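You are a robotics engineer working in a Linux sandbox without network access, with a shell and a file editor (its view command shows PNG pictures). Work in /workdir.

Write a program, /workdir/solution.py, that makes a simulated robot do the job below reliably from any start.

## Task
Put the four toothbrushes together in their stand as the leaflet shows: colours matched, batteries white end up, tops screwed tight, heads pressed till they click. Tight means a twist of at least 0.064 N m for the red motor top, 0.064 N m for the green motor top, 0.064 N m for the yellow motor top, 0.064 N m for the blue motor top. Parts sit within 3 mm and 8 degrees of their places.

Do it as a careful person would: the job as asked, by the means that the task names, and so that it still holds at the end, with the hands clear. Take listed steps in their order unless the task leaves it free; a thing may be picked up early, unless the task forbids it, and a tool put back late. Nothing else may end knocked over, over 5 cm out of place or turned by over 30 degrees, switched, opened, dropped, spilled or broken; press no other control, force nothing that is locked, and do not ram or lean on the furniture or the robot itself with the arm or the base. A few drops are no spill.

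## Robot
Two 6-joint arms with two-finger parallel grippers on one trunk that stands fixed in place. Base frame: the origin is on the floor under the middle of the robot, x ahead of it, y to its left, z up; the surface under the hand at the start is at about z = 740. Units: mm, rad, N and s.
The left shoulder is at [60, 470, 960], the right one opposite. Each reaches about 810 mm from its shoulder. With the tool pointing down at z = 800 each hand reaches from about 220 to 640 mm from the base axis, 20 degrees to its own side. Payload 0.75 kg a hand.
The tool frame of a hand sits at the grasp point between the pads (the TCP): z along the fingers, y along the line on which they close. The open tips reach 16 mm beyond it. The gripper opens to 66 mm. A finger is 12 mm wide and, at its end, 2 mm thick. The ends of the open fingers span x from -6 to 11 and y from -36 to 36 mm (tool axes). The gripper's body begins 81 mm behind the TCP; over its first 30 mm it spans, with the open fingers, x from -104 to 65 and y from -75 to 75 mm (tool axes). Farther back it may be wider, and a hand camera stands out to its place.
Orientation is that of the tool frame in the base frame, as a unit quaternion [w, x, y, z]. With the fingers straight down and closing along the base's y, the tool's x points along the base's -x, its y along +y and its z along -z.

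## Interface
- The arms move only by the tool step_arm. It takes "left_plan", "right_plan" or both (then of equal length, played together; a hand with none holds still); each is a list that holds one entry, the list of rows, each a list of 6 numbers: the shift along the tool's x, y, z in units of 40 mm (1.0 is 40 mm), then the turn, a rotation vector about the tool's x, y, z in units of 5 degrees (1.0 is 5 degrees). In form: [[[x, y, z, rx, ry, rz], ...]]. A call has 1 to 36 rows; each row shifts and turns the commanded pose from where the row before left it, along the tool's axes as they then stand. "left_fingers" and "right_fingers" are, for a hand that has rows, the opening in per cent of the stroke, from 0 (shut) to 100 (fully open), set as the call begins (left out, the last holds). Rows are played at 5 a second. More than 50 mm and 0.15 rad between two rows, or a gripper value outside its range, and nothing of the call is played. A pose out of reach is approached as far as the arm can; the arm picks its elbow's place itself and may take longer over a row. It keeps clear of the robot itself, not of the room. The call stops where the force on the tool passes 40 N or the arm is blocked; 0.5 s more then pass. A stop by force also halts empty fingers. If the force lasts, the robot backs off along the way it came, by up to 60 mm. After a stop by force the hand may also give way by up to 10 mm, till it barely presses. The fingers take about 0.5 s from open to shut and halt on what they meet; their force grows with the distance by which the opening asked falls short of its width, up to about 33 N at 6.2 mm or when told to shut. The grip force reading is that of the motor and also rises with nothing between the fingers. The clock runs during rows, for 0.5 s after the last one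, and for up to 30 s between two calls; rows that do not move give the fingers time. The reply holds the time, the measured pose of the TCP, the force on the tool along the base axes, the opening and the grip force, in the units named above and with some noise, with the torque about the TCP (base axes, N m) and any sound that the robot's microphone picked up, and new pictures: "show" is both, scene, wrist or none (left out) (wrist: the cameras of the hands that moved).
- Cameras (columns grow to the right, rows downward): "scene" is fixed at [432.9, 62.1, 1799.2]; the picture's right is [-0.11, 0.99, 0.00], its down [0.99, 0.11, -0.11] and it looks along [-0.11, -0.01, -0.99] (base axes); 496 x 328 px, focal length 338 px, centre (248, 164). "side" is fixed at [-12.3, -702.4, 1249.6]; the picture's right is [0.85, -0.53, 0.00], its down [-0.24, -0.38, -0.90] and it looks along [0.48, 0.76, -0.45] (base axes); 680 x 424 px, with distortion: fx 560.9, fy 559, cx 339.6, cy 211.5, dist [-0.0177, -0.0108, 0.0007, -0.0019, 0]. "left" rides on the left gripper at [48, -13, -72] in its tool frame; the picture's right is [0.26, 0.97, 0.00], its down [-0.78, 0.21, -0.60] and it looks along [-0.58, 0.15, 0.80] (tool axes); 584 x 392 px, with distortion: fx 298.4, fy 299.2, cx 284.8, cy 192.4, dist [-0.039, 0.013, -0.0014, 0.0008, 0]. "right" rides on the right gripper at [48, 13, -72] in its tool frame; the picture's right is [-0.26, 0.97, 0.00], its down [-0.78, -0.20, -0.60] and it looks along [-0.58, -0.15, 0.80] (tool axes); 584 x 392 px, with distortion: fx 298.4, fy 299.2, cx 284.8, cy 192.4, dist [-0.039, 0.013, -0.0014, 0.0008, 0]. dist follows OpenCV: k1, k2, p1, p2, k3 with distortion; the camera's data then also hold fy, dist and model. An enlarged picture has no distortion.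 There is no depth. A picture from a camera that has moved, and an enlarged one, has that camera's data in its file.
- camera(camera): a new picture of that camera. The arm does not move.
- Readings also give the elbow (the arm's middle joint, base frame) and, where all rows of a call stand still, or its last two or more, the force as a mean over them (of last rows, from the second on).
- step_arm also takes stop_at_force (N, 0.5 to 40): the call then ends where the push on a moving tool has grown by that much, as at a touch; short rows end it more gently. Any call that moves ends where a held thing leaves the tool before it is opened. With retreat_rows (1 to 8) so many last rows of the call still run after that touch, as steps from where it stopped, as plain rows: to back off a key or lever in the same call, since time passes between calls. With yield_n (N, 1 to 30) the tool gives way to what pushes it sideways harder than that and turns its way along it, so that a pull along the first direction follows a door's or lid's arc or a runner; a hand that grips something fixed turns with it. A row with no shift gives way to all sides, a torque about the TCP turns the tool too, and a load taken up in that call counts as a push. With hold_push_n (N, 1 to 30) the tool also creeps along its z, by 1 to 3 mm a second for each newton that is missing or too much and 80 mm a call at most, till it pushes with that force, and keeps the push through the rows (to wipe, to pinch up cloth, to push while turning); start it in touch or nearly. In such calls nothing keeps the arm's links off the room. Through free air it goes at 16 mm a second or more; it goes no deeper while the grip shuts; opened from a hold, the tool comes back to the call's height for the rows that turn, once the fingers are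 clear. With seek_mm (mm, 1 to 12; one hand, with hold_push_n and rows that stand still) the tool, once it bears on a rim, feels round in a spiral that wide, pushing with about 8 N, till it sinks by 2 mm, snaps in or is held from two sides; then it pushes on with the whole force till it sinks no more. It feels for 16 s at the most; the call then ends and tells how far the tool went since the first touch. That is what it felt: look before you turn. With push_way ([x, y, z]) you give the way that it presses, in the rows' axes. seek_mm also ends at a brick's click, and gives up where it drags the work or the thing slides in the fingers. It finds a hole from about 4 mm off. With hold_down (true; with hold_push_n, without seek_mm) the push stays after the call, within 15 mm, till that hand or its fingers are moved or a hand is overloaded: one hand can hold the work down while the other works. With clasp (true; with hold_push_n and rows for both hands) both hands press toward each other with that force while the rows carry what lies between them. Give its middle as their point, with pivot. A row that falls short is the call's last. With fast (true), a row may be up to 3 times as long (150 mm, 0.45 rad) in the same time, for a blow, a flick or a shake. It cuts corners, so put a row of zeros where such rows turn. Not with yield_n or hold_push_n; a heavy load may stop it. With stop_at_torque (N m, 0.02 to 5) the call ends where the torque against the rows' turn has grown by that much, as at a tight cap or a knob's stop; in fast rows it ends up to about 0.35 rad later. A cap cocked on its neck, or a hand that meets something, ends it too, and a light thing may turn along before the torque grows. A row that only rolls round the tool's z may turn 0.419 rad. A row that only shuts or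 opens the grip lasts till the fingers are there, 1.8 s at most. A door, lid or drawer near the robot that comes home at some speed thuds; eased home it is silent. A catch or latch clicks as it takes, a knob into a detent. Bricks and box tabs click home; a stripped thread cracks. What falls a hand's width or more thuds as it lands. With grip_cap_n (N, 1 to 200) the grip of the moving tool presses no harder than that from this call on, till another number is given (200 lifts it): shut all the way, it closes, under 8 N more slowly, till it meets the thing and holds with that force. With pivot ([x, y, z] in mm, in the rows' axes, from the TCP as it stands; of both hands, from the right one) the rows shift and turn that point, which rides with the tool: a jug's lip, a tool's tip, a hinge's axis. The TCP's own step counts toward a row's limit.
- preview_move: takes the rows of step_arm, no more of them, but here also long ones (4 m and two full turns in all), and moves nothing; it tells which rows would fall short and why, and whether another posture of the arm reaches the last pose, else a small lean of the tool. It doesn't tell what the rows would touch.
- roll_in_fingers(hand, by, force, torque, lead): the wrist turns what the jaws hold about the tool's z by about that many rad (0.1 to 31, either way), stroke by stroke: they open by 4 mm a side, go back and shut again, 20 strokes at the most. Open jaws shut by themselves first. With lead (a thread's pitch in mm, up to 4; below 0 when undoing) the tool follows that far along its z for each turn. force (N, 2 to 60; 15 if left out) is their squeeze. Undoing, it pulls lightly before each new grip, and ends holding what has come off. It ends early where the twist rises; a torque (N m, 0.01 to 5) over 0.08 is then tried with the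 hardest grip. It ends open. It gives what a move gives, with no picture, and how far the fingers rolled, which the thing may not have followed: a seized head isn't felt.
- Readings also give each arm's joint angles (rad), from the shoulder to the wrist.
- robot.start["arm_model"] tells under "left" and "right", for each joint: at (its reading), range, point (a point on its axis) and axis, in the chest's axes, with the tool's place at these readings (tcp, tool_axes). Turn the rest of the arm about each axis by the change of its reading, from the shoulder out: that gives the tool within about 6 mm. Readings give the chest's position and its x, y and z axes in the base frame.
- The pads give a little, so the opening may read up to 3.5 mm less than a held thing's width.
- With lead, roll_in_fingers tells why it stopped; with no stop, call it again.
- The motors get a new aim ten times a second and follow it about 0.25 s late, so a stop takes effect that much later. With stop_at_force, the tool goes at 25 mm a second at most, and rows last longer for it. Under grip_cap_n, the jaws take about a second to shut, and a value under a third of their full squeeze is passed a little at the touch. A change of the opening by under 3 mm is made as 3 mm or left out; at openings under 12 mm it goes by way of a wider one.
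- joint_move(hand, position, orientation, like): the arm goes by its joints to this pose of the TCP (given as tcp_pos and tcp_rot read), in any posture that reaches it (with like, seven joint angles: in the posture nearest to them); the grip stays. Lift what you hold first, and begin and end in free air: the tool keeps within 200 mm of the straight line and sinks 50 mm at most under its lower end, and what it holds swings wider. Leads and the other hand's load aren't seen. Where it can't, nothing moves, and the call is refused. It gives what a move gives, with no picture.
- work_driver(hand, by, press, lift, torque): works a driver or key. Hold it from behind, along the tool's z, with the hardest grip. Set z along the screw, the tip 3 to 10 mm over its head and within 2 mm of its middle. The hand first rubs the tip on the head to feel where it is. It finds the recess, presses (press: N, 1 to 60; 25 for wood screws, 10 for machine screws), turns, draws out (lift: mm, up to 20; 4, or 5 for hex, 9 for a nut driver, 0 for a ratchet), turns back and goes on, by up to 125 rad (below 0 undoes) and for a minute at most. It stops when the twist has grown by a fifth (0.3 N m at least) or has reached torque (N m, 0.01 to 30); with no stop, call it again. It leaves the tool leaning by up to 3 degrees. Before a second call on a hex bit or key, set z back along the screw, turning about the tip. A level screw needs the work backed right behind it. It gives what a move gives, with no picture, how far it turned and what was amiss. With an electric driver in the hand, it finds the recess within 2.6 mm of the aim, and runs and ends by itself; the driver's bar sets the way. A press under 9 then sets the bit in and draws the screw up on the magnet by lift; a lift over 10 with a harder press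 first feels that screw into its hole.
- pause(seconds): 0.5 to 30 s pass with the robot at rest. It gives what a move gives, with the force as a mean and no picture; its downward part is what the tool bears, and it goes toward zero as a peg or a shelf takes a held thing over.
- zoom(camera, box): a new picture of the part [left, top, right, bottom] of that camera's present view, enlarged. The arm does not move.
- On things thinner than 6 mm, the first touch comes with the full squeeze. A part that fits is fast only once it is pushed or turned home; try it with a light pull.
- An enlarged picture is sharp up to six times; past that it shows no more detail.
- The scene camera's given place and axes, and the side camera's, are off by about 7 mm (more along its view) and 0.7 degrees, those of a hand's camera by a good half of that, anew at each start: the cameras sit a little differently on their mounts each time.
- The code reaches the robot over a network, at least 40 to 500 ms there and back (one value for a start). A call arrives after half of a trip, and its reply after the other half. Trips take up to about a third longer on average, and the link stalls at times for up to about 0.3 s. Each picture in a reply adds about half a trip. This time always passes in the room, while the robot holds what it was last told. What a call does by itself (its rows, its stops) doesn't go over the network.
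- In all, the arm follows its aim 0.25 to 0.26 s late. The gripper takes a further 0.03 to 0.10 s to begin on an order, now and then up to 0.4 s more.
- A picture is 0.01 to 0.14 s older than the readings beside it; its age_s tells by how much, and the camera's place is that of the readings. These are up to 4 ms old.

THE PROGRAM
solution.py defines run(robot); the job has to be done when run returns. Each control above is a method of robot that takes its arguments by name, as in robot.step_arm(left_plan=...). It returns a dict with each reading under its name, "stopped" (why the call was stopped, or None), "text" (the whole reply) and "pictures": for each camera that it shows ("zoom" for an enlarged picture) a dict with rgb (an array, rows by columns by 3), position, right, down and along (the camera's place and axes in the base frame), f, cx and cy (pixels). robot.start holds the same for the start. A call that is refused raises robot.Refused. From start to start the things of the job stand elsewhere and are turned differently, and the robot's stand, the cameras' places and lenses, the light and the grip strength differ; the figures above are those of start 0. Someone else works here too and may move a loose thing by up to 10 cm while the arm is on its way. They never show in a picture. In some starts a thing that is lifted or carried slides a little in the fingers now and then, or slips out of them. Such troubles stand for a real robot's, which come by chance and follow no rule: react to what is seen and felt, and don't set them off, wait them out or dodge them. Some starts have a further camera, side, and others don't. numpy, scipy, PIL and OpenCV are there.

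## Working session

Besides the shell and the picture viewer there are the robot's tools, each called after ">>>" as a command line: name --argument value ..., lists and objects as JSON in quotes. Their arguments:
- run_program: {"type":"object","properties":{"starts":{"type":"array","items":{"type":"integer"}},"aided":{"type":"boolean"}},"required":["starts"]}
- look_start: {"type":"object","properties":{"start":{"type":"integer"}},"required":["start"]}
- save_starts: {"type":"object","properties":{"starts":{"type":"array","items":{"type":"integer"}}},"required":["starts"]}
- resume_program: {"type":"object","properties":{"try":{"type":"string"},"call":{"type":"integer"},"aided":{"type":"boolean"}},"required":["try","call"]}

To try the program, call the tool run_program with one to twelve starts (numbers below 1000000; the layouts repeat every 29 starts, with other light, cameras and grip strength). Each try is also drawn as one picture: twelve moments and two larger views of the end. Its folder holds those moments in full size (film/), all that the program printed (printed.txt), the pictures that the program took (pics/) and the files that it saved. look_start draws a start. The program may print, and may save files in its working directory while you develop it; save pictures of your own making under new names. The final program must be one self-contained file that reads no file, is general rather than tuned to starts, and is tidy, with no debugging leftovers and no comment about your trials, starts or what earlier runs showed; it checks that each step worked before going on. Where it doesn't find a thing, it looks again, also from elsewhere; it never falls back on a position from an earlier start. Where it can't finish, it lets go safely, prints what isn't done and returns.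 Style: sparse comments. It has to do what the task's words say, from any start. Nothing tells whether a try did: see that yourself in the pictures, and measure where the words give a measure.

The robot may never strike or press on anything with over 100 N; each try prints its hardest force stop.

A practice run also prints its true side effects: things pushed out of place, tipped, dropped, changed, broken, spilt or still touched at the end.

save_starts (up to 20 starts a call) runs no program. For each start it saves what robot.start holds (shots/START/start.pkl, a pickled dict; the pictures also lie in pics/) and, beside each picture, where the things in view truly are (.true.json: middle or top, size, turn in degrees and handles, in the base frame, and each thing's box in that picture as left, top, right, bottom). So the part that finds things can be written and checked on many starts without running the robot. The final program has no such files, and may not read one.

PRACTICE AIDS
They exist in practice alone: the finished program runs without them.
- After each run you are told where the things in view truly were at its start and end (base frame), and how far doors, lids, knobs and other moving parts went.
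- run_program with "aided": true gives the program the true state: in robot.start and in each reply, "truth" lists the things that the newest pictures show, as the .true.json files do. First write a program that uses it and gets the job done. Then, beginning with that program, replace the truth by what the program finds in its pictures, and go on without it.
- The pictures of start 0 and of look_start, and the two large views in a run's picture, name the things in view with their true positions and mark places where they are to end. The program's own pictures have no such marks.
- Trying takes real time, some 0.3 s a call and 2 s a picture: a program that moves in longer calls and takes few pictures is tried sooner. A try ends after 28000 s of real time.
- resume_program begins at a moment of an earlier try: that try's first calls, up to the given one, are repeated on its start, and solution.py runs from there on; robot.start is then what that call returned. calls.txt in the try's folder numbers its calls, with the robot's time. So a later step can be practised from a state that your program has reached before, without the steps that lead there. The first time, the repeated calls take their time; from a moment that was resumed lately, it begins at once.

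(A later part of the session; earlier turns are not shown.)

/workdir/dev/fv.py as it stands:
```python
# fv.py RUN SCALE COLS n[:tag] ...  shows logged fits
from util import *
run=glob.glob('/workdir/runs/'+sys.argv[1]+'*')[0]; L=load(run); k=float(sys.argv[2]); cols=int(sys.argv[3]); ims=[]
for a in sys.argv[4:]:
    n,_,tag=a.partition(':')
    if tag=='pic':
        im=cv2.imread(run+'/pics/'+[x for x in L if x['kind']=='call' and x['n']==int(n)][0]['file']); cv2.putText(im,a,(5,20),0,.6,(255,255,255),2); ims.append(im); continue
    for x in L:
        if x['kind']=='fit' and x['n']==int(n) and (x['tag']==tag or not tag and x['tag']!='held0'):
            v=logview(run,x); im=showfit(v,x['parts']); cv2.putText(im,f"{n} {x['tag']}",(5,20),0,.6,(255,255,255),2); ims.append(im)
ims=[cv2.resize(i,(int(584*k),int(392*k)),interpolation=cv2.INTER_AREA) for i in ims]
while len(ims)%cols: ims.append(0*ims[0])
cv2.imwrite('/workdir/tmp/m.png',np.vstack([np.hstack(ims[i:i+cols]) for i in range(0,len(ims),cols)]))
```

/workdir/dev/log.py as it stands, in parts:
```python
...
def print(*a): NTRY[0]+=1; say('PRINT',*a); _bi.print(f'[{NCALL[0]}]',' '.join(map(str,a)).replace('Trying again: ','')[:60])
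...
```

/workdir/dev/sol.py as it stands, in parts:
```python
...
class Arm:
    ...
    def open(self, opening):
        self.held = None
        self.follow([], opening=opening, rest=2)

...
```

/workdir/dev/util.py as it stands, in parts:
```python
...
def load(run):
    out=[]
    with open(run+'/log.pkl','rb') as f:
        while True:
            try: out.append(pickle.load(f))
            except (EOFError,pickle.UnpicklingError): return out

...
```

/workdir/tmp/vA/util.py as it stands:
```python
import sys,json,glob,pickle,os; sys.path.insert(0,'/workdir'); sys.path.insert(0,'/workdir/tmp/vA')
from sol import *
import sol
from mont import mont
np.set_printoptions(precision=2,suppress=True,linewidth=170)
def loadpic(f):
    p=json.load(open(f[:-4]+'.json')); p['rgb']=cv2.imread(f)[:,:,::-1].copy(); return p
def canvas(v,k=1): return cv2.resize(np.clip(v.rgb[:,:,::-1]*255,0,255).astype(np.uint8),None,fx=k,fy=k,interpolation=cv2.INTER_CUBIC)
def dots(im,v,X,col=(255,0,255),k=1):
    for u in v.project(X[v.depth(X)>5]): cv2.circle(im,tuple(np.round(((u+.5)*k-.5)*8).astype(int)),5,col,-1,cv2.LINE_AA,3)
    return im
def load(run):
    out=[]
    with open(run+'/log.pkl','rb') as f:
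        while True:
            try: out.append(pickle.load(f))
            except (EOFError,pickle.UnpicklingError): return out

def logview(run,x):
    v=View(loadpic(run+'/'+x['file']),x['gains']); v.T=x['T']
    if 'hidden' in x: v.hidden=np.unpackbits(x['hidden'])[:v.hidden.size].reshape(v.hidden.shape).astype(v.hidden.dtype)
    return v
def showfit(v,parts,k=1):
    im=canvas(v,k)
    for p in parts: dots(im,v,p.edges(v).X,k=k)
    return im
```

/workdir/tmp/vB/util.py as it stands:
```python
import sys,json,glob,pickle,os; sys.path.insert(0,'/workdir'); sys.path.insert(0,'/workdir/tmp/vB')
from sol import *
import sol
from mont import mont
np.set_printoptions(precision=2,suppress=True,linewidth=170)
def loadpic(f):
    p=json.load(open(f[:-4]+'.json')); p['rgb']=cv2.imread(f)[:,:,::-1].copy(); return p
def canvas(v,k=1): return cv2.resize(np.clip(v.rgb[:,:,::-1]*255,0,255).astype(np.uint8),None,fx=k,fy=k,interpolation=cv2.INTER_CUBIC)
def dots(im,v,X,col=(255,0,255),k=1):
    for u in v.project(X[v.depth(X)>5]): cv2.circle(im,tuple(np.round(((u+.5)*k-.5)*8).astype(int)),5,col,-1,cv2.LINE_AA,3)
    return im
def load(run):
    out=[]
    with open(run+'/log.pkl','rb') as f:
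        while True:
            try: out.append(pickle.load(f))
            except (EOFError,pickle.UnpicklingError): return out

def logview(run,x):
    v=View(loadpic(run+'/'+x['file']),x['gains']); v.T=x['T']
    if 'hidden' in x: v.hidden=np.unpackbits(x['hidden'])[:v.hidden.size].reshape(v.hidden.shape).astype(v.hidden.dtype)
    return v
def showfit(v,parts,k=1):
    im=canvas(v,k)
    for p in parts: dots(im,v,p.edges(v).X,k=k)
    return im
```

View /workdir/tmp/m.png

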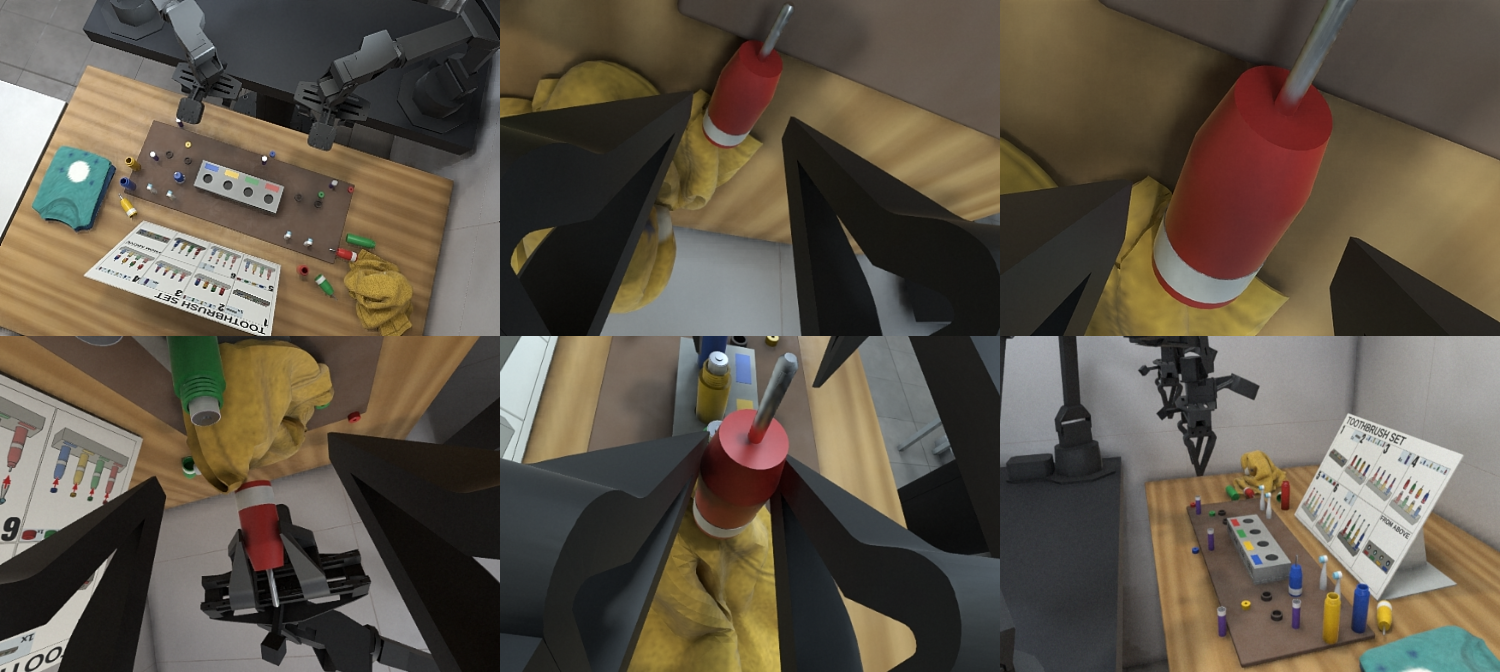

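```bash
cd /workdir/dev && export OMP_NUM_THREADS=1 OPENBLAS_NUM_THREADS=1 && python3 fv.py 035_start128 0.75 3 635:held 643:held 646:pic 649:pic 651:pic 654:pic 2>&1 | tail -3; cat ../src/30_parts.py | head -120
```

```text
# ---------------------------------------------------------------- parts

class Solid:
    """A body of revolution about z: rows of height, radius and the colour up to the next row."""

    def __init__(self, rows, T=np.eye(4), bore=None):
        self.s, self.r = np.array([row[:2] for row in rows], float).T
        self.colours = [row[2] for row in rows[:-1]]
        self.T, self.bore = T, bore

    def distance(self, T, X):
        """Roughly the signed distance from the surface, where T is the pose of the whole part."""
        L = apply(inv(T @ self.T), X)
        s, r = L[..., 2], np.hypot(L[..., 0], L[..., 1])
        d = np.inf
        for s0, s1, r0, r1 in zip(self.s, self.s[1:], self.r, self.r[1:]):
            if s1 > s0:
                a, b = r - np.interp(s, (s0, s1), (r0, r1)), np.maximum(s0 - s, s - s1)
                d = np.minimum(d, np.hypot(np.maximum(a, 0), np.maximum(b, 0))
                               + np.minimum(np.maximum(a, b), 0))
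        return d

    def slices(self, T):
        T = T @ self.T
        rims = [circle(apply(T, [0, 0, s]), r, T[:3, :3], 16)[0] for s, r in zip(self.s, self.r)]
        return [np.vstack(pair) for pair in zip(rims, rims[1:])]

    def balls(self):
        s = np.linspace(self.s[0], self.s[-1], int((self.s[-1] - self.s[0]) / 6) + 3)[1:-1]
        r = np.minimum(np.interp(s, self.s, self.r), np.minimum(s - self.s[0], self.s[-1] - s))
        rims = [circle(self.s[k] * UP, self.r[k] - 1, count=8)[0] for k in (0, -1)]
        return np.c_[apply(self.T, np.vstack([np.outer(s, UP), *rims])), np.r_[r, np.ones(16)]]

    def surface(self):
        out = circle(0, 1, count=8)[0]
        count = int((self.s[-1] - self.s[0]) / 9) + 2
        rings = [(s, np.interp(s, self.s, self.r), out, self.colours[np.searchsorted(self.s, s) - 1])
                 for s in self.s[0] + (np.arange(count) + 0.5) / count * (self.s[-1] - self.s[0])]
        if self.r[-1] < 9:
            rings += [(self.s[k], 0.7 * self.r[k], 0 * out + way, self.colours[k]) for k, way in ((0, -UP), (-1, UP))]
        X, normals, names = map(np.concatenate, zip(*[(s * UP + r * out, n, [c] * 8) for s, r, n, c in rings if c]))
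        return apply(self.T, X), normals @ self.T[:3, :3].T, names

    def outline(self, T, eye, colour, spacing):
        """The edges that are seen from the eye: outer outline, borders of colours, bore."""
        T = T @ self.T
        p, a = T[:3, 3], T[:3, 2]
        h = (eye - p) @ a
        e1 = unit(eye - p - h * a + 1e-6)
        e2, rho = np.cross(a, e1), (eye - p) @ e1
        axes = np.c_[e1, e2, a]
        names = [colour if c == 'own' else c for c in self.colours]
        normals = unit(np.c_[np.diff(self.s), -np.diff(self.r)])
        normals = np.vstack([[0, -1], normals, [0, 1]])
        names = [names[0]] + names + [names[-1]]
        outer, inner = [], []
        for k, (s, r) in enumerate(zip(self.s, self.r)):
            X, along, out = circle(p + s * a, r, axes, int(2 * np.pi * r / spacing) + 6)
            (r0, s0), (r1, s1) = normals[k:k + 2]
            below = r0 * (rho * out @ e1 - r) + s0 * (h - s) > 0
            above = r1 * (rho * out @ e1 - r) + s1 * (h - s) > 0
            way = out * (r0 + r1) + a * (s0 + s1)
            for shown, name in ((below & ~above, names[k]), (above & ~below, names[k + 1])):
                outer.append((X[shown], along[shown], way[shown], name))
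            for name, other, sign in ((names[k], names[k + 1], 1), (names[k + 1], names[k], -1)):
                if name in HUES and other == 'white':
                    front = dot(out, unit(eye - X)) > 0.15
                    inner.append((X[front], along[front], sign * a, name))
            if k + 1 < len(self.s) and r1 > 0.5:
                t = np.linspace(0, 1, int((self.s[k + 1] - s) / spacing) + 3)[1:-1, None]
                ss, rr = s + t * (self.s[k + 1] - s), r + t * (self.r[k + 1] - r)
                c = (r - s1 * (h - s) / r1) / rho
                for sign in (1, -1) if abs(c) < 1 else ():
                    out = c * e1 + sign * np.sqrt(1 - c * c) * e2
                    outer.append((p + ss * a + rr * out, r1 * a - s1 * out, r1 * out + s1 * a,
                                  names[k + 1]))
        for s, r, sign in self.bore or ():
            if sign * (h - s) > 0.3 * rho:
                inner.append((*circle(p + s * a, r, axes, 16), 'dark'))
        return outer, inner


DISC = pose(rot_y(-np.pi / 2), (0, 0, 62))
SHAPES = {
    'handle': [Solid([(0, 12.87, 'own'), (70, 12.87, 'own'), (70, 10, 'own'), (80, 9.8)],
                     bore=[(80, 8.15, 1)])],
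    'battery': [Solid([(0, 7, 'own'), (40.6, 7.08, 'white'), (40.7, 7.27, 'white'), (49, 7.27)])],
    'top': [Solid([(0, 12.95, 'own'), (4, 13.15, 'white'), (10, 13.3, 'white'), (16.8, 13.2, 'own'),
                   (18, 12.95, 'own'), (40, 12.95, 'own'), (56.2, 9.4, 'own'), (56.2, 2, ''), (80, 2)])],
    'ring': [Solid([(0, 8.4, 'own'), (8.8, 8.4)], bore=[(0, 2.6, -1), (8.8, 2.6, 1)])],
    'head': [Solid([(0, 7, 'white'), (19.5, 7.05, 'white'), (44, 3.7, 'white'), (57, 3.6)]),
             Solid([(-3.4, 6.65, 'white'), (3, 6.6, 'cyan'), (3.1, 6.05, 'cyan'), (10, 6.05)], DISC)]}
LENGTH = {'handle': 80, 'battery': 50, 'top': 80, 'ring': 8.8, 'head': 69}
WIDTH = {'handle': 25.8, 'battery': 14.2, 'top': 26, 'ring': 16.8, 'head': 14.1}
# heights on a brush: where a part's foot enters, where the part is let go and where it ends
ENTRY = {'handle': 28, 'battery': 80, 'top': 80, 'ring': 150, 'head': 150}
RELEASE = {'handle': 0, 'battery': 56, 'top': 76, 'ring': 131, 'head': 135.3}
SEAT = {'handle': 0, 'battery': 38, 'top': 70, 'ring': 126.4, 'head': 135.3}
PITCH = 2.0
TABLE, MAT, DECK, FLOOR = 740.0, 750.0, 786.0, 758.0


class Part:
    """A loose part. Its z runs from its foot upward as assembled; bristles point along -x."""

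    def __init__(self, kind, colour, T):
        self.kind, self.colour, self.T = kind, colour, T
        self.solids, self.length = SHAPES[kind], LENGTH[kind]
        self.covered = -np.inf

    def __str__(self):
        return self.kind if self.kind in ('battery', 'head') else f'{self.colour} {self.kind}'

    @property
    def axis(self):
        return self.T[:3, 2]

    @property
```

View /workdir/tmp/m.png

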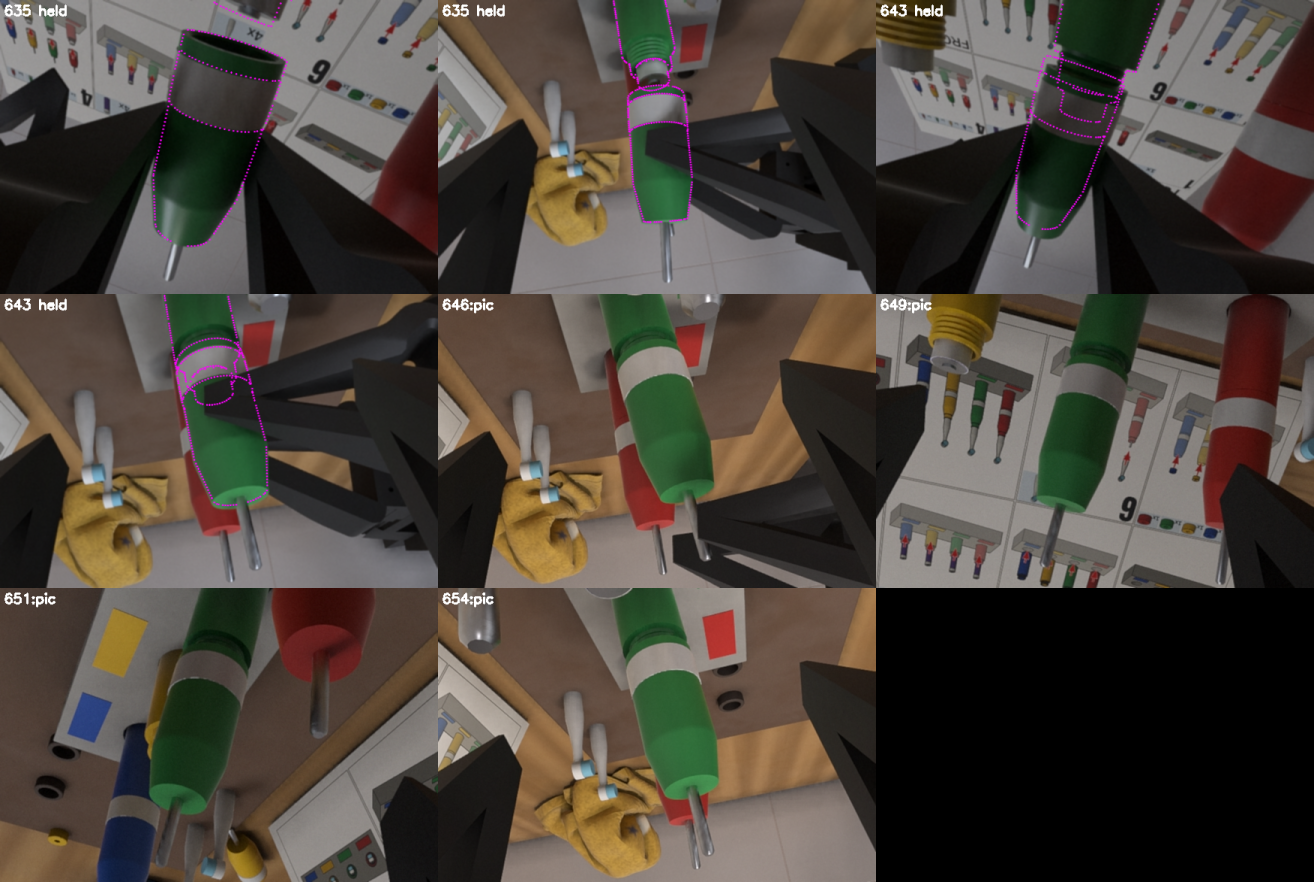

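```bash
cd /workdir/dev && export OMP_NUM_THREADS=1 OPENBLAS_NUM_THREADS=1 && python3 - <<'E'
from util import *
L=load('/workdir/runs/035_start128')
for x in L:
    if x['kind']=='call' and x['n'] in (622,635,643,646,649,654,700,760):
        for t in x['r'].get('truth',[]):
            if 'green' in t['name'] and 'ring' not in t['name'] or 'stand' in t['name']: print(x['n'],{k:v for k,v in t.items() if k not in('box','handles')})
E
cat ../src/35_stand.py | head -60; cat log.py | head -150
```

```text
622 {'name': 'green brush handle', 'centre': [434.0, 39.0, 798.0], 'size': [26.0, 26.0, 80.0], 'yaw': -102.0, 'tilt': 0, 'foot_top_z': [758.0, 838.0]}
622 {'name': 'green motor top', 'centre': [434.0, 41.0, 904.0], 'size': [26.0, 26.0, 80.0], 'yaw': 173.0, 'tilt': 3, 'foot_top_z': [864.0, 945.0]}
635 {'name': 'green brush handle', 'centre': [434.0, 39.0, 798.0], 'size': [26.0, 26.0, 80.0], 'yaw': -102.0, 'tilt': 0, 'foot_top_z': [758.0, 838.0]}
635 {'name': 'green motor top', 'centre': [438.0, 43.0, 893.0], 'size': [26.0, 26.0, 80.0], 'yaw': 173.0, 'tilt': 8, 'foot_top_z': [851.0, 936.0]}
643 {'name': 'green brush handle', 'centre': [433.0, 37.0, 799.0], 'size': [26.0, 26.0, 80.0], 'yaw': -100.0, 'tilt': 4, 'foot_top_z': [757.0, 840.0]}
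643 {'name': 'green motor top', 'centre': [431.0, 32.0, 875.0], 'size': [26.0, 26.0, 80.0], 'yaw': 175.0, 'tilt': 4, 'foot_top_z': [833.0, 916.0]}
646 {'name': 'green brush handle', 'centre': [432.0, 37.0, 799.0], 'size': [26.0, 26.0, 80.0], 'yaw': -101.0, 'tilt': 6, 'foot_top_z': [757.0, 841.0]}
646 {'name': 'green motor top', 'centre': [426.0, 31.0, 875.0], 'size': [26.0, 26.0, 80.0], 'yaw': 175.0, 'tilt': 6, 'foot_top_z': [833.0, 917.0]}
649 {'name': 'green brush handle', 'centre': [432.0, 37.0, 799.0], 'size': [26.0, 26.0, 80.0], 'yaw': -101.0, 'tilt': 6, 'foot_top_z': [757.0, 841.0]}
649 {'name': 'green motor top', 'centre': [426.0, 31.0, 875.0], 'size': [26.0, 26.0, 80.0], 'yaw': 175.0, 'tilt': 6, 'foot_top_z': [833.0, 917.0]}
654 {'name': 'green brush handle', 'centre': [432.0, 37.0, 799.0], 'size': [26.0, 26.0, 80.0], 'yaw': -101.0, 'tilt': 6, 'foot_top_z': [757.0, 841.0]}
654 {'name': 'green motor top', 'centre': [426.0, 31.0, 875.0], 'size': [26.0, 26.0, 80.0], 'yaw': 175.0, 'tilt': 6, 'foot_top_z': [833.0, 917.0]}
700 {'name': 'green brush handle', 'centre': [432.0, 37.0, 799.0], 'size': [26.0, 26.0, 80.0], 'yaw': -101.0, 'tilt': 6, 'foot_top_z': [757.0, 841.0]}
700 {'name': 'green motor top', 'centre': [426.0, 31.0, 875.0], 'size': [26.0, 26.0, 80.0], 'yaw': 175.0, 'tilt': 6, 'foot_top_z': [833.0, 917.0]}
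760 {'name': 'green brush handle', 'centre': [432.0, 37.0, 799.0], 'size': [26.0, 26.0, 80.0], 'yaw': -101.0, 'tilt': 6, 'foot_top_z': [757.0, 841.0]}
760 {'name': 'green motor top', 'centre': [426.0, 31.0, 875.0], 'size': [26.0, 26.0, 80.0], 'yaw': 175.0, 'tilt': 6, 'foot_top_z': [833.0, 917.0]}


# ---------------------------------------------------------------- stand and mat

PLACES = 62.0 * np.array([-1.5, -0.5, 0.5, 1.5])
COLOURS = ('blue', 'yellow', 'green', 'red')
LABELS = unit([[-0.6, -0.2, 0.8], [0.55, 0.25, -0.8], [-0.6, 0.8, -0.2], [0.8, -0.4, -0.4]])


class Stand:
    """The stand on its mat. Its x points from the labels to the holes."""

    def __init__(self, T):
        self.T, self.colours = T, list(COLOURS)

    def hole(self, colour, z=DECK):
        return apply(self.T, [8, PLACES[self.colours.index(colour)], z])

    def ground(self, X):
        L = apply(inv(self.T), X)
        x, y = np.abs(L[..., 0]), np.abs(L[..., 1])
        return np.select([(x < 40) & (y < 125), (x < 120) & (y < 325)], [DECK, MAT], TABLE)

    def distance(self, X):
        """The distance from the table, the mat, the cups and pins on it, and the stand."""
        x, y, z = np.moveaxis(apply(inv(self.T), X), -1, 0)
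        cups, pins = (np.hypot(x - row, np.abs(np.abs(y) - 205) - 30) - r for row, r in ((-30, 10.5), (88, 2)))
        d = z - TABLE
        for side, top in ((np.maximum(np.abs(x) - 120, np.abs(y) - 325), MAT), (cups, MAT + 8), (pins, MAT + 13),
                          (np.maximum(np.abs(x) - 40, np.abs(y) - 125), DECK)):
            d = np.minimum(d, np.where(z < top, np.maximum(side, z - top), np.hypot(np.maximum(side, 0), z - top)))
        return d

    def patches(self):
        """Points in the stand's own axes by the colour that they have."""
        out = {c: np.array([[-26 + dx, y + dy, DECK] for dx in (-4, 4) for dy in (-14, 0, 14)])
               for c, y in zip(self.colours, PLACES)}
        out['light'] = np.array([[x, y, DECK] for x in (-26, 0, 32) for y in (-120, -62, 0, 62, 120)])
        return out

    def edges(self, view):
        pieces = [(*side, 'light') for side in rectangle(self.T, -40, 40, -125, 125, DECK, 4)]
        for colour, y in zip(self.colours, PLACES):
            label = rectangle(self.T, -34, -18, y - 20, y + 20, DECK + 0.5, 4)
            pieces += [(*side, 'vivid') for side in label]
            pieces.append((*circle(self.hole(colour), 13.65), 'dark'))
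        for X, along, out in rectangle(self.T, -119.8, 119.8, -324.6, 324.6, MAT, 6):
            if (view.eye - X[0]) @ out < -20:
                pieces.append((X, along, out, 'dark'))
        return Edges(pieces)

    def paint(self, view, mask, grow=0):
        view.paint(mask, apply(self.T, [[x, y, DECK] for x in (-35, -17) for y in (-115, 115)]), grow)

    def mark_bright(self, view):
        """Give a view a map of the white that is not the stand's own grey."""
        body, white, value = np.zeros_like(view.hidden), view.map('white'), view.rgb.max(-1)
        view.paint(body, apply(self.T, np.array(list(product((-42, 42), (-127, 127), (MAT, DECK))))), 1)
        level = np.percentile(np.r_[value[body * white > 0.5], 1], 70)
        view.maps['bright'] = np.float32(white * np.where(body, ramp(value / level, 1.1, 1.25), 1))
import pickle as _pk, os as _os, time as _time, sys as _sys, builtins as _bi, traceback as _tb
np.set_printoptions(precision=1,suppress=True,linewidth=220)
START=int(_os.getcwd().split('start')[-1].split('_')[0])
_logf=open('log.pkl','wb'); _txt=open('log.txt','w'); NCALL=[0]; _t0=_time.time(); NOW=[0]; LAST={}; DEPTH=[0]; JOB=[None]; TRUTH={}
import types as _ty
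_m=_ty.ModuleType('sol'); _sys.modules['sol']=_m
for _k,_v in list(globals().items()):
    if isinstance(_v,type) and _v.__module__==__name__: _v.__module__='sol'; setattr(_m,_k,_v)
def rec(kind,**d): _pk.dump(dict(kind=kind,n=NCALL[0],**d),_logf); _logf.flush()
def _f(x):
    if isinstance(x,(float,np.floating)): return f'{x:.2f}'
    if isinstance(x,Arm): return x.side
    return str(x)
def say(*a): _bi.print(f'[{NCALL[0]} {NOW[0]:.0f}s]'+' '*DEPTH[0],*map(_f,a),file=_txt,flush=True)
LIMIT=(9500,9); NTRY=[0]
def print(*a): NTRY[0]+=1; say('PRINT',*a); _bi.print(f'[{NCALL[0]}]',' '.join(map(str,a)).replace('Trying again: ','')[:60])
_call=Link.call
def _logged(self,control,**kw):
    if _time.time()-_t0>LIMIT[0] or NTRY[0]>LIMIT[1]: raise RuntimeError('dev limit')
    r=_call(self,control,**kw); NCALL[0]+=1; NOW[0]=r.get('time_s',NOW[0])
    f=sorted(_os.listdir('pics'),key=lambda n:(int(n.split('_')[0]),n))[-1] if r['pictures'] else None
    for p in r['pictures'].values(): p['file']=LAST['file']='pics/'+f
    rec('call',name=control,kw=kw,r={k:v for k,v in r.items() if k!='pictures'},file=f,wall=_time.time()-_t0)
    for t in r.get('truth') or []: TRUTH[t['name']]=t
    LAST['truth']=r.get('truth') or LAST.get('truth',[])
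    extra=[x[:150] for x in r['text'].split('\n') if not x.startswith(('left_','right_','time_s','chest','left joints','right joints','pictures','truth','stops so far'))]
    if control not in('zoom','camera') and extra: say('>',extra)
    return r
Link.call=_logged
def _wrap(cls,name,before=None,after=None):
    f=getattr(cls,name)
    def g(self,*a,**k):
        s=before(self,*a,**k) if before else None; DEPTH[0]+=1
        try: r=f(self,*a,**k)
        except Trouble as e: say('!!',name,e); raise
        finally: DEPTH[0]-=1
        try: after and after(self,r,s,*a,**k)
        except Exception: say('LOGBUG',name,_tb.format_exc()[-300:])
        return r
    setattr(cls,name,g)
_vi=View.__init__
def _view_init(self,picture,gains): _vi(self,picture,gains); self.file=picture.get('file')
View.__init__=_view_init
def keep(tag,v,parts,**k):
    rec('fit',tag=tag,file=v.file,T=v.T,gains=v.gains,hidden=np.packbits(v.hidden>0),parts=[copy(p) for p in parts if p is not None and p.solids],**k)
def _hv(self,v,pred,arm,*a,**k):
    d=twist(pred,v.T,arm.T[:3,3]); LAST['view']=v
    rec('view',file=v.file,side=arm.side,T=v.T,pred=pred,located=v.doubt[0,0]<1,gains=v.gains,tool=arm.T,read=arm.read,width=arm.reading('gripper_width'),camera=arm.camera,fix=arm.fix)
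    say('view',v.file[5:-4],'innov' if v.doubt[0,0]<1 else 'unlocated',*([d[:3],'nudge',arm.nudge] if v.doubt[0,0]<1 else []))
_wrap(Eyes,'hand_view',lambda s,arm,*a,**k:arm.camera_at(arm.read)[0],_hv)
_wrap(Eyes,'close_up',None,lambda s,r,*a,**k:LAST.update(close=r))
_fit=fit_part
def fit_part(part,*a,**k):
    r=_fit(part,*a,**k); LAST.setdefault('shares',[]).append(round(float(r),2)); return r
def shares(): return LAST.pop('shares',[])
def tilt(p): return round(angle(p.axis,UP)/DEG)
def gdesc(G): return round(np.arctan2(-G[2,0],-G[2,2])/DEG)
def near_truth(p):
    c=[t for t in LAST.get('truth',[]) if p.kind in t['name'] and (p.kind in('battery','head') or p.colour in t['name'])]
    if not c: return ''
    t=min(c,key=lambda t:norm(t['centre']-p.middle)); return f"TRUE {t['centre']} t{t['tilt']} y{t['yaw']}"
def snapshot(job):
    d={k:v for k,v in job.__dict__.items()}; link=job.link; rb,rd=link.robot,link.readings; link.robot=link.readings=None
    _pk.dump(d,open(f'state_{NCALL[0]}.pkl','wb')); link.robot,link.readings=rb,rd
def _mount(s,kind,brush,*a): JOB[0]=s; say('=== MOUNT',kind,brush); snapshot(s)
_wrap(Job,'mount',_mount)
for _n in('run_down','tighten'): _wrap(Job,_n,lambda s,b,n=_n:(say('===',n,b),JOB.__setitem__(0,s),snapshot(s)))
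for _n in('let_go','put_away','set_down','insert','offer'): _wrap(Job,_n,lambda s,*a,n=_n,**k:say(n))
_wrap(Job,'survey',lambda s:say('survey'),lambda s,r,_:(shares(),say('found',len(s.world.parts),'of',len(s.loose),*[f'{p}{p.middle.round().astype(int)}t{tilt(p)}' for p in s.world.parts]),rec('world',world=s.world)))
_wrap(Planner,'plan',None,lambda s,m,*a:say('plan',s.part,m.arm,'cost',m.cost,'take',gdesc(m.take),'give',gdesc(m.give),'open',m.opening,'tip s',apply(m.take,16*UP)[2],'' if m.final else f'STAGE {m.goal[:3,3]} {m.goal[:3,2]}'))
_wrap(Job,'measure',lambda s,arm,p,v:(p.middle,shares()),lambda s,r,o,arm,p,v:(say('measure',p,r,'moved',p.middle-o[0],'tilt',tilt(p),'nudge',arm.nudge,shares()[:8],near_truth(p)),keep('measure',LAST['close'],[p],truth=near_truth(p))))
_wrap(Job,'refind',None,lambda s,r,_,p,v,rad,*a:say('refind',p,r,p.middle) if rad>50 or not r else None)
def _sh(s,r,o,arm,own,second=None,others=()):
    say('held',r,'foot',arm.held.point(0)-o[0][:3,3],'turn',log_rot(arm.held.T[:3,:3]@o[0][:3,:3].T)/DEG,shares(),[round(float(v.share),2) for v in (own,second) if v],near_truth(arm.held))
    for v in [own]+[second]*bool(second): keep('held',v,[arm.held,*others])
_wrap(Job,'see_held',lambda s,arm,*a,**k:(arm.held.T,shares()),_sh)
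_wrap(Job,'align',lambda s,arm,v,*a:(v.eye.copy(),shares()),lambda s,r,o,arm,v,b,h:say('align',arm,v.eye-o[0],shares()) if b.solids else None)
_wrap(Job,'watch',None,lambda s,v,o,spy,t,*a,**k:say('watch',spy,'from',(v.eye-t).round()))
_wrap(Job,'inspect',lambda s,*a:shares(),lambda s,r,o,arm,b,p:(say('inspect',p,r,p.point(0)-b.foot-SEAT[p.kind]*UP,log_rot(p.T[:3,:3])/DEG,shares(),near_truth(p)),keep('inspect',LAST['close'],[p,b])))
_wrap(Job,'top_height',lambda s,*a:shares(),lambda s,r,o,h,t:(say('top z',r,shares(),near_truth(t)),keep('topz',LAST['close'],[t])))
_wrap(Arm,'settle',lambda s,T,*a,**k:NCALL[0],lambda s,r,o,T,*a,**k:say('settle',s.foot(T)-s.foot(s.T),'n',NCALL[0]-o,'bend',s.q[2]-.19))
def _bd(s,r,T,force,path=(),rest=0,**k):
    say('bear',force,k.get('seek_mm',''),'moved',s.T[:3,3]-T[:3,3],*(['foot',s.held.point(0)-min((b.foot for b in JOB[0].world.brushes.values()),key=lambda f:norm(f-s.held.point(0)))] if s.held else []),'F',s.reading('wrist_force'),'Tq',s.reading('wrist_torque'))
_wrap(Arm,'bear_down',lambda s,*a,**k:s.T,_bd)
_wrap(Arm,'press',lambda s,*a:s.T,lambda s,r,T,*a:say('press',s.link.clicked,s.T[:3,3]-T[:3,3]))
_wrap(Arm,'close',None,lambda s,r,*a:say('closed',s.reading('gripper_width'),s.reading('grip_force')))
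_pd=plan_draw
def plan_draw(*a):
    way,lean=_pd(*a); say('draw way',way,'lean',norm(lean)/DEG); return way,lean
_ps=plan_hold
def plan_hold(*a):
    h,G,s=_ps(*a); say('hold',h,gdesc(G),G[2,3],'turn',gdesc(s.poses[0]),s.sweep/DEG,s.cost); return h,G,s
_run=run; _init=Job.__init__; RESUME=(open('/workdir/tmp/resume.txt').read().split() if _os.path.exists('/workdir/tmp/resume.txt') else None)
def run(robot):
    if robot.start['time_s']>0:
        def init(self,robot):
            self.__dict__.update(_pk.load(open(RESUME[0],'rb'))); self.link.robot,self.link.readings=robot,robot.start; NCALL[0]=int(RESUME[0].split('_')[-1][:-4])
        Job.__init__=init; Job.calibrate=lambda s:None
    try: _run(robot)
    except Exception as e: say(_tb.format_exc()); _bi.print('CRASH',repr(e)[:100])
    finally: say('END wall',_time.time()-_t0,'cpu',_time.process_time())
```

```bash
cd /workdir/dev && export OMP_NUM_THREADS=1 OPENBLAS_NUM_THREADS=1 && cat > lean.py <<'E'
from util import *
import re
for run in sorted(glob.glob('/workdir/runs/'+sys.argv[1]+'*')):
    L=load(run); marks={}
    for line in open(run+'/log.txt'):
        m=re.match(r'\[(\d+) \d+s\]\s+(===.*|inspect \w+ \w+|closed|bear \S+ \S*|press|top z)',line)
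        if m: marks[int(m[1])]=m[2]
    last={}; out=[]
    for x in L:
        if x['kind']=='call':
            for t in x['r'].get('truth') or []:
                if 'handle' in t['name'] and abs(t['centre'][2]-798)<3 and t['foot_top_z'][0]<760 and t['foot_top_z'][0]>755:
                    v=t['tilt']
                    if (v>=3)!=(last.get(t['name'],0)>=3) or v>=3 and v!=last.get(t['name']):
                        k=max([n for n in marks if n<=x['n']],default=0)
                        out.append(f"{x['n']}:{t['name'][:3]}{v}({marks.get(k,'')[:14]})")
                    last[t['name']]=v
    print(run[-3:],*out)
E
python3 lean.py 035
```

```text
128 270:red4(bear 2.50 ) 271:red0(bear 2.50 ) 401:gre3(bear 2.50 ) 402:gre0(bear 2.50 ) 428:yel6(bear 4 3) 429:yel0(bear 4 3) 640:gre3(bear 2.50 ) 641:gre4(bear 4 3) 644:gre7(bear 4 3) 645:gre6(bear 4 3)
129 70:blu5(bear 4 3) 71:blu0(bear 4 3) 193:red3(bear 2.50 ) 194:red0(bear 2.50 ) 311:blu3(bear 3 ) 312:blu0(bear 3 ) 653:blu4(bear 2.50 ) 654:blu0(bear 2.50 )
130 106:gre3(bear 4 3) 107:gre1(bear 4 3) 131:yel3(bear 2.50 ) 132:yel0(bear 2.50 ) 231:yel3(bear 2.50 ) 233:yel0(bear 2.50 ) 560:yel4(bear 3 ) 561:yel0(bear 3 )
131 63:blu3(bear 2.50 ) 64:blu0(bear 2.50 ) 166:blu3(bear 4 3) 167:blu0(bear 4 3) 241:yel5(bear 2.50 ) 242:yel0(bear 2.50 )
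132 118:gre3(bear 2.50 ) 119:gre0(bear 2.50 ) 275:blu3(bear 2.50 ) 278:blu0(bear 2.50 ) 303:blu3(bear 3 ) 304:blu0(bear 3 ) 420:red3(bear 2.50 ) 421:red1(bear 4 3) 483:red3(bear 3 ) 483:gre3(bear 3 ) 484:red6(bear 3 ) 485:red4(bear 3 ) 488:red5(closed) 489:red3(bear 3 ) 489:gre6(bear 3 ) 494:red2(bear 3 ) 495:red4(bear 3 ) 498:red5(=== tighten re) 502:red6(=== tighten re) 509:red5(=== tighten re) 510:red6(=== tighten re)
133 89:red4(bear 2.50 ) 90:red1(bear 2.50 ) 165:blu3(bear 2.50 ) 166:blu0(bear 2.50 ) 186:red3(bear 2.50 ) 187:red0(bear 2.50 ) 359:red3(bear 3 ) 360:red0(bear 3 ) 597:yel5(bear 3 ) 598:yel0(bear 3 ) 605:yel5(bear 3 ) 606:yel0(bear 3 ) 613:yel3(bear 3 ) 614:yel0(bear 3 ) 618:yel3(bear 3 ) 619:yel0(bear 3 ) 623:yel4(bear 3 ) 624:yel0(bear 3 ) 628:yel4(bear 3 ) 629:yel0(bear 3 ) 634:yel3(bear 3 ) 635:yel0(bear 3 ) 639:yel3(bear 3 ) 640:yel0(bear 3 ) 644:yel4(bear 3 ) 645:yel0(bear 3 ) 653:yel5(bear 3 ) 654:yel0(bear 3 ) 658:yel3(bear 3 ) 659:yel0(bear 3 )
134 206:red4(bear 2.50 ) 207:red0(bear 2.50 ) 253:yel3(bear 2.50 ) 254:yel0(bear 2.50 ) 303:blu3(bear 3 ) 304:blu0(bear 3 ) 320:blu3(closed) 322:blu2(closed) 325:blu3(closed) 330:blu0(top z) 510:gre3(bear 3 ) 511:gre0(bear 3 ) 587:yel3(bear 3 ) 588:yel0(bear 3 ) 614:yel4(bear 3 ) 615:yel0(bear 3 ) 625:yel3(bear 3 ) 626:yel0(bear 3 ) 630:yel3(bear 3 ) 631:yel0(bear 3 ) 635:yel3(bear 3 ) 636:yel0(bear 3 ) 645:yel3(bear 3 ) 646:yel0(bear 3 ) 655:yel3(bear 3 ) 656:yel0(bear 3 ) 660:yel3(bear 3 ) 661:yel1(bear 3 )
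135 86:red3(bear 4 3) 87:red0(bear 4 3) 110:gre4(bear 4 3) 111:gre0(bear 4 3) 239:yel4(bear 2.50 ) 240:yel0(bear 2.50 ) 289:blu3(bear 3 ) 290:blu0(bear 3 ) 596:yel3(bear 3 ) 597:yel0(bear 3 ) 743:yel3(bear 2.50 ) 744:yel0(bear 2.50 )
136 204:red3(bear 2.50 ) 205:red0(bear 2.50 ) 461:gre3(bear 3 ) 462:gre0(bear 3 ) 467:gre3(bear 3 ) 468:gre0(bear 3 ) 503:gre4(bear 3 ) 504:gre0(bear 3 ) 608:yel3(bear 3 ) 609:yel0(bear 3 ) 689:yel3(bear 3 ) 690:yel0(bear 3 ) 707:yel3(bear 3 ) 708:yel0(bear 3 )
137 114:gre4(bear 4 3) 115:gre0(bear 4 3) 225:yel3(bear 2.50 ) 226:yel0(bear 2.50 ) 495:gre3(bear 3 ) 496:gre0(bear 3 ) 516:gre3(bear 3 ) 517:gre0(bear 3 ) 583:yel4(bear 3 ) 584:yel0(bear 3 ) 593:yel3(bear 3 ) 594:yel0(bear 3 ) 630:yel3(bear 3 ) 631:yel0(bear 3 ) 640:yel3(bear 3 ) 641:yel1(bear 3 ) 645:yel3(bear 3 ) 646:yel0(bear 3 ) 678:yel3(bear 3 ) 679:yel0(bear 3 )
138 167:blu3(bear 2.50 ) 168:blu0(bear 2.50 ) 384:red3(bear 3 ) 385:red0(bear 3 ) 464:gre3(bear 3 ) 465:gre0(bear 3 ) 584:yel3(bear 3 ) 585:yel0(bear 3 ) 645:yel4(bear 3 ) 646:yel0(bear 3 ) 655:yel3(bear 3 ) 656:yel0(bear 3 ) 680:yel3(bear 3 ) 681:yel0(bear 3 )
139 162:blu4(bear 2.50 ) 163:blu0(bear 2.50 ) 402:red5(bear 4 3) 405:red0(bear 4 3) 488:gre3(bear 2.50 ) 489:gre2(bear 2.50 ) 672:yel4(bear 3 ) 673:yel0(bear 3 ) 742:yel3(bear 3 ) 743:yel0(bear 3 )
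```

```bash
cd /workdir/dev && export OMP_NUM_THREADS=1 OPENBLAS_NUM_THREADS=1 && ../lv 035_start131 225 250 "view " | cut -c1-200; python3 fv.py 035_start131 0.75 3 244:inspect 244:pic 245:pic 246:pic 2>&1 | tail -3; sed -n 120,241p ../src/30_parts.py
```

```text
[225 615s]  settle [ 0.7 -0.3 -1.3] n 1 bend 1.63
[226 617s]  closed 12.60 33.00
[227 619s]  insert
[228 625s]   offer
[228 625s]    draw way [ 0.7 -0.7  0. ] lean 10.00
[229 631s]    watch left from [ 13. 182.  38.]
[230 631s]    align left [-0.4  0.2 -0.8] [0.73]
[230 631s]    align right [-0.5 -0.1 -0.3] [0.91]
[230 631s]    held True foot [0.6 0.5 1.5] turn [ 0.3  0.2 -0. ] [0.89] [0.85, 0.86] TRUE [484.0, -21.0, 885.0] t1 y90.0
[230 631s]    draw way [ 0.7 -0.7  0. ] lean 10.00
[234 636s]    align left [ 0.8 -0.4  1.5] [0.85]
[234 636s]    align right [-0.4  1.4  0.9] [0.85]
[234 636s]    held True foot [ 0.2 -1.2 -0.6] turn [-0.1 -0.4  0.2] [0.86] [0.86, 0.8] TRUE [485.0, -26.0, 867.0] t10 y90.0
[238 643s]    settle [0.8 0.3 1.8] n 4 bend 0.81
[241 652s]    bear 2.50  moved [ -1.6   7.8 -23.3] foot [ 5.1  4.2 54.1] F [-1.1, -0.2, 5.6] Tq [-0.21, 0.25, 0.04]
[244 656s]   align left [ 0.7 -2.1  2.3] [0.78]
[244 656s]  inspect battery True [-0.6  0.   3.3] [-0.1 -0.2  8.2] [0.24, 0.52, 0.32, 0.22] TRUE [482.0, -23.0, 821.0] t0 y97.0
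[244 656s]  !! mount the battery is not in its place
[244 656s] PRINT Trying again: the battery is not in its place.
[244 656s] let_go
[244 656s] === MOUNT battery yellow brush
[244 656s]  plan battery right cost 12.45 take 20 give 20 open 24.20 tip s 31.71 
[246 667s]   refind battery False [486.3 -22.3 824.3]
[246 667s]   refind battery False [486.3 -22.3 824.3]
[246 667s]   !! measure the battery is not where it was
[246 667s]  !! mount the battery is not where it was
[246 667s] PRINT Trying again: the battery is not where it was.
[246 667s] let_go
[246 667s] === MOUNT battery yellow brush
[246 667s]  survey
    im=cv2.imread(run+'/pics/'+[x for x in L if x['kind']=='call' and x['n']==int(n)][0]['file']); cv2.putText(im,a,(5,20),0,.6,(255,255,255),2); ims.append(im); continue
                  ~~~~~~~~~~~~^~~~~~~~~~~~~~~~~~~~~~~~~~~~~~~~~~~~~~~~~~~~~~~~~~~~~~~~~~~~~~~~~~
TypeError: can only concatenate str (not "NoneType") to str
    @property
    def middle(self):
        return self.point(self.length / 2)

    def point(self, s):
        return self.T[:3, 3] + s * self.T[:3, 2]

    def twins(self):
        """The part in the other poses in which it looks much the same."""
        turns = {'handle': pose(DOWN, np.outer([80, 70], UP)), 'head': pose(rot_z(np.array([-90, -20, 20, 90, 180]) * DEG))}
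        return [self.at(self.T @ turn) for turn in turns.get(self.kind, ())]

    def at(self, T):
        moved = copy(self)
        moved.T = T
        return moved

    def distance(self, X):
        return np.min([solid.distance(self.T, X) for solid in self.solids], 0)

    def balls(self, T):
        return placed(T, np.vstack([solid.balls() for solid in self.solids]))

    def hull(self):
        return np.vstack([X for solid in self.solids for X in solid.slices(self.T)])

    def surface(self):
        """Points on the surface in the part's own axes, their normals and their colours."""
        X, normals, names = map(np.concatenate, zip(*[solid.surface() for solid in self.solids]))
        return X, normals, np.where(names == 'own', self.colour, names)

    def paint(self, view, mask, grow=0):
        for solid in self.solids:
            for X in solid.slices(self.T):
                view.paint(mask, X, grow)

    def edges(self, view):
        spacing = max(1.2, 3 * view.depth(self.middle) / view.f)
        outlines = [s.outline(self.T, view.eye, self.colour, spacing) for s in self.solids]
        outer = [piece for o in outlines for piece in o[0]]
        edges = Edges(outer + [piece for o in outlines for piece in o[1]])
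        beside = edges.X + 0.4 * edges.normals(view.eye)
        ray = unit(beside - view.eye)
        run = np.linspace(-1, 1, 41) * np.abs(np.linspace(-1, 1, 41)) * self.length
        hit = self.distance(beside[:, None] + run[:, None] * ray[:, None]) < 0
        is_outer = np.arange(len(beside)) < sum(len(piece[0]) for piece in outer)
        covered = np.where(is_outer, hit.any(1), hit[:, run < -3].any(1))
        spaced = np.diff(np.cumsum(norm(np.cross(edges.along, ray)) + 0.1) // 1, prepend=0) > 0
        return edges.keep(spaced & ~covered & (edges.name != '') & (edges.X[:, 2] > self.covered))


class Brush(Part):
    """What stands in one hole of the stand so far."""

    def __init__(self, colour, foot):
        self.kind, self.colour, self.T, self.foot = 'brush', colour, pose(p=foot), foot
        self.solids, self.length, self.covered = [], 0, DECK + 1
        self.kinds, self.slack, self.newcomer = [], 0, None

    def proud(self, kind):
        """How far the brush stands up beyond the entry for a part."""
        return max(self.length - ENTRY[kind], 0)

    def add(self, kind):
        lift = pose(p=SEAT[kind] * UP)
        for solid in map(copy, SHAPES[kind]):
            solid.T, solid.colours = lift @ solid.T, [colour or 'white' for colour in solid.colours]
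            self.solids.append(solid)
        self.length = max(self.length, SEAT[kind] + LENGTH[kind])
        self.kinds.append(kind)
        self.slack = 2 * (kind == 'top')


def fit_part(part, views, prior, reaches=(4, 2.5, 1.5, 0.8, 0.5), others=(), focus=None, blind=0):
    """Move a part onto its outlines in the views; prior is the information about its present pose.
    Outlines may swell a little, far ones do not tell the range of the point at the height focus, and
    each of several views may slip by its doubt. Gives the share of the edges that are in place."""
    start, masks = part.T, [np.zeros_like(view.hidden) for view in views]
    for view, mask in zip(views, masks):
        for other in others:
            nearer = norm(other.middle - view.eye) < norm(part.middle - view.eye)
            if other is not part and (nearer or other.colour == part.colour):
                other.paint(view, mask, 2)
    sights = [part.point(part.length / 2 if focus is None else focus) - view.eye for view in views]
    errors = np.zeros((len(views), 5))
    for reach in reaches:
        T, about = part.T, part.middle
        H, g = prior.copy(), prior @ twist(T, start, about)
        counts, sums = [], []
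        for view, mask, sight, error in zip(views, masks, sights, errors):
            scale = view.f / max(view.depth(about), 25)
            pixels = np.clip(reach * scale, 2, 40)
            part.T = shifted(T, error[:3] + error[4] * unit(sight))
            edges = part.edges(view)
            edges.keep(view.at(mask, view.project(edges.X)) == 0)
            offset, J, count = edges.search(view, pixels, about)
            J = np.c_[J, J[:, :3], norm(J[:, :3]), J[:, :3] @ unit(sight)]
            left = offset - J[:, 9] * error[3]
            weight = robust(left, pixels / 2) * 2
            Hv, gv = J.T @ (J * weight[:, None]), J.T @ (weight * (left + J[:, 6:] @ error))
            spread = block_diag(view.doubt * (len(views) > 1) + 1e-8 * np.eye(3), 0.04 ** 2,
                                max((norm(sight) / 130) ** 3, blind) ** 2)
            slack = np.linalg.inv(Hv[6:, 6:] + np.linalg.inv(spread))
            H, g = H + Hv[:6, :6] - Hv[:6, 6:] @ slack @ Hv[6:, :6], g + gv[:6] - Hv[:6, 6:] @ slack @ gv[6:]
            sums.append((slack, Hv[6:, :6], gv[6:]))
            counts.append(((np.abs(left) < max(1.2, 0.5 * scale)).sum(), count))
        step = np.linalg.solve(H, g)
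        part.T, errors = twisted(T, step, about), [slack @ (gv - Hv @ step) for slack, Hv, gv in sums]
    for view, error, (agree, expected) in zip(views, errors, counts):
        view.slip, view.share = error[:3], agree / (expected + 6)
    agree, expected = np.sum(counts, 0)
    return agree / (expected + 6)


def best_fit(fit, trials, margin=0):
    """The best that fit gives (share, part, ...) for some trials and for the twins of the best among them."""
    best = None
    for trial in trials:
        result = fit(trial)
        best = result if best is None or result[0] > best[0] + margin else best
    twin = max(map(fit, best[1].twins()), key=lambda result: result[0], default=best)
    return twin if twin[0] > best[0] + 0.05 else best
```

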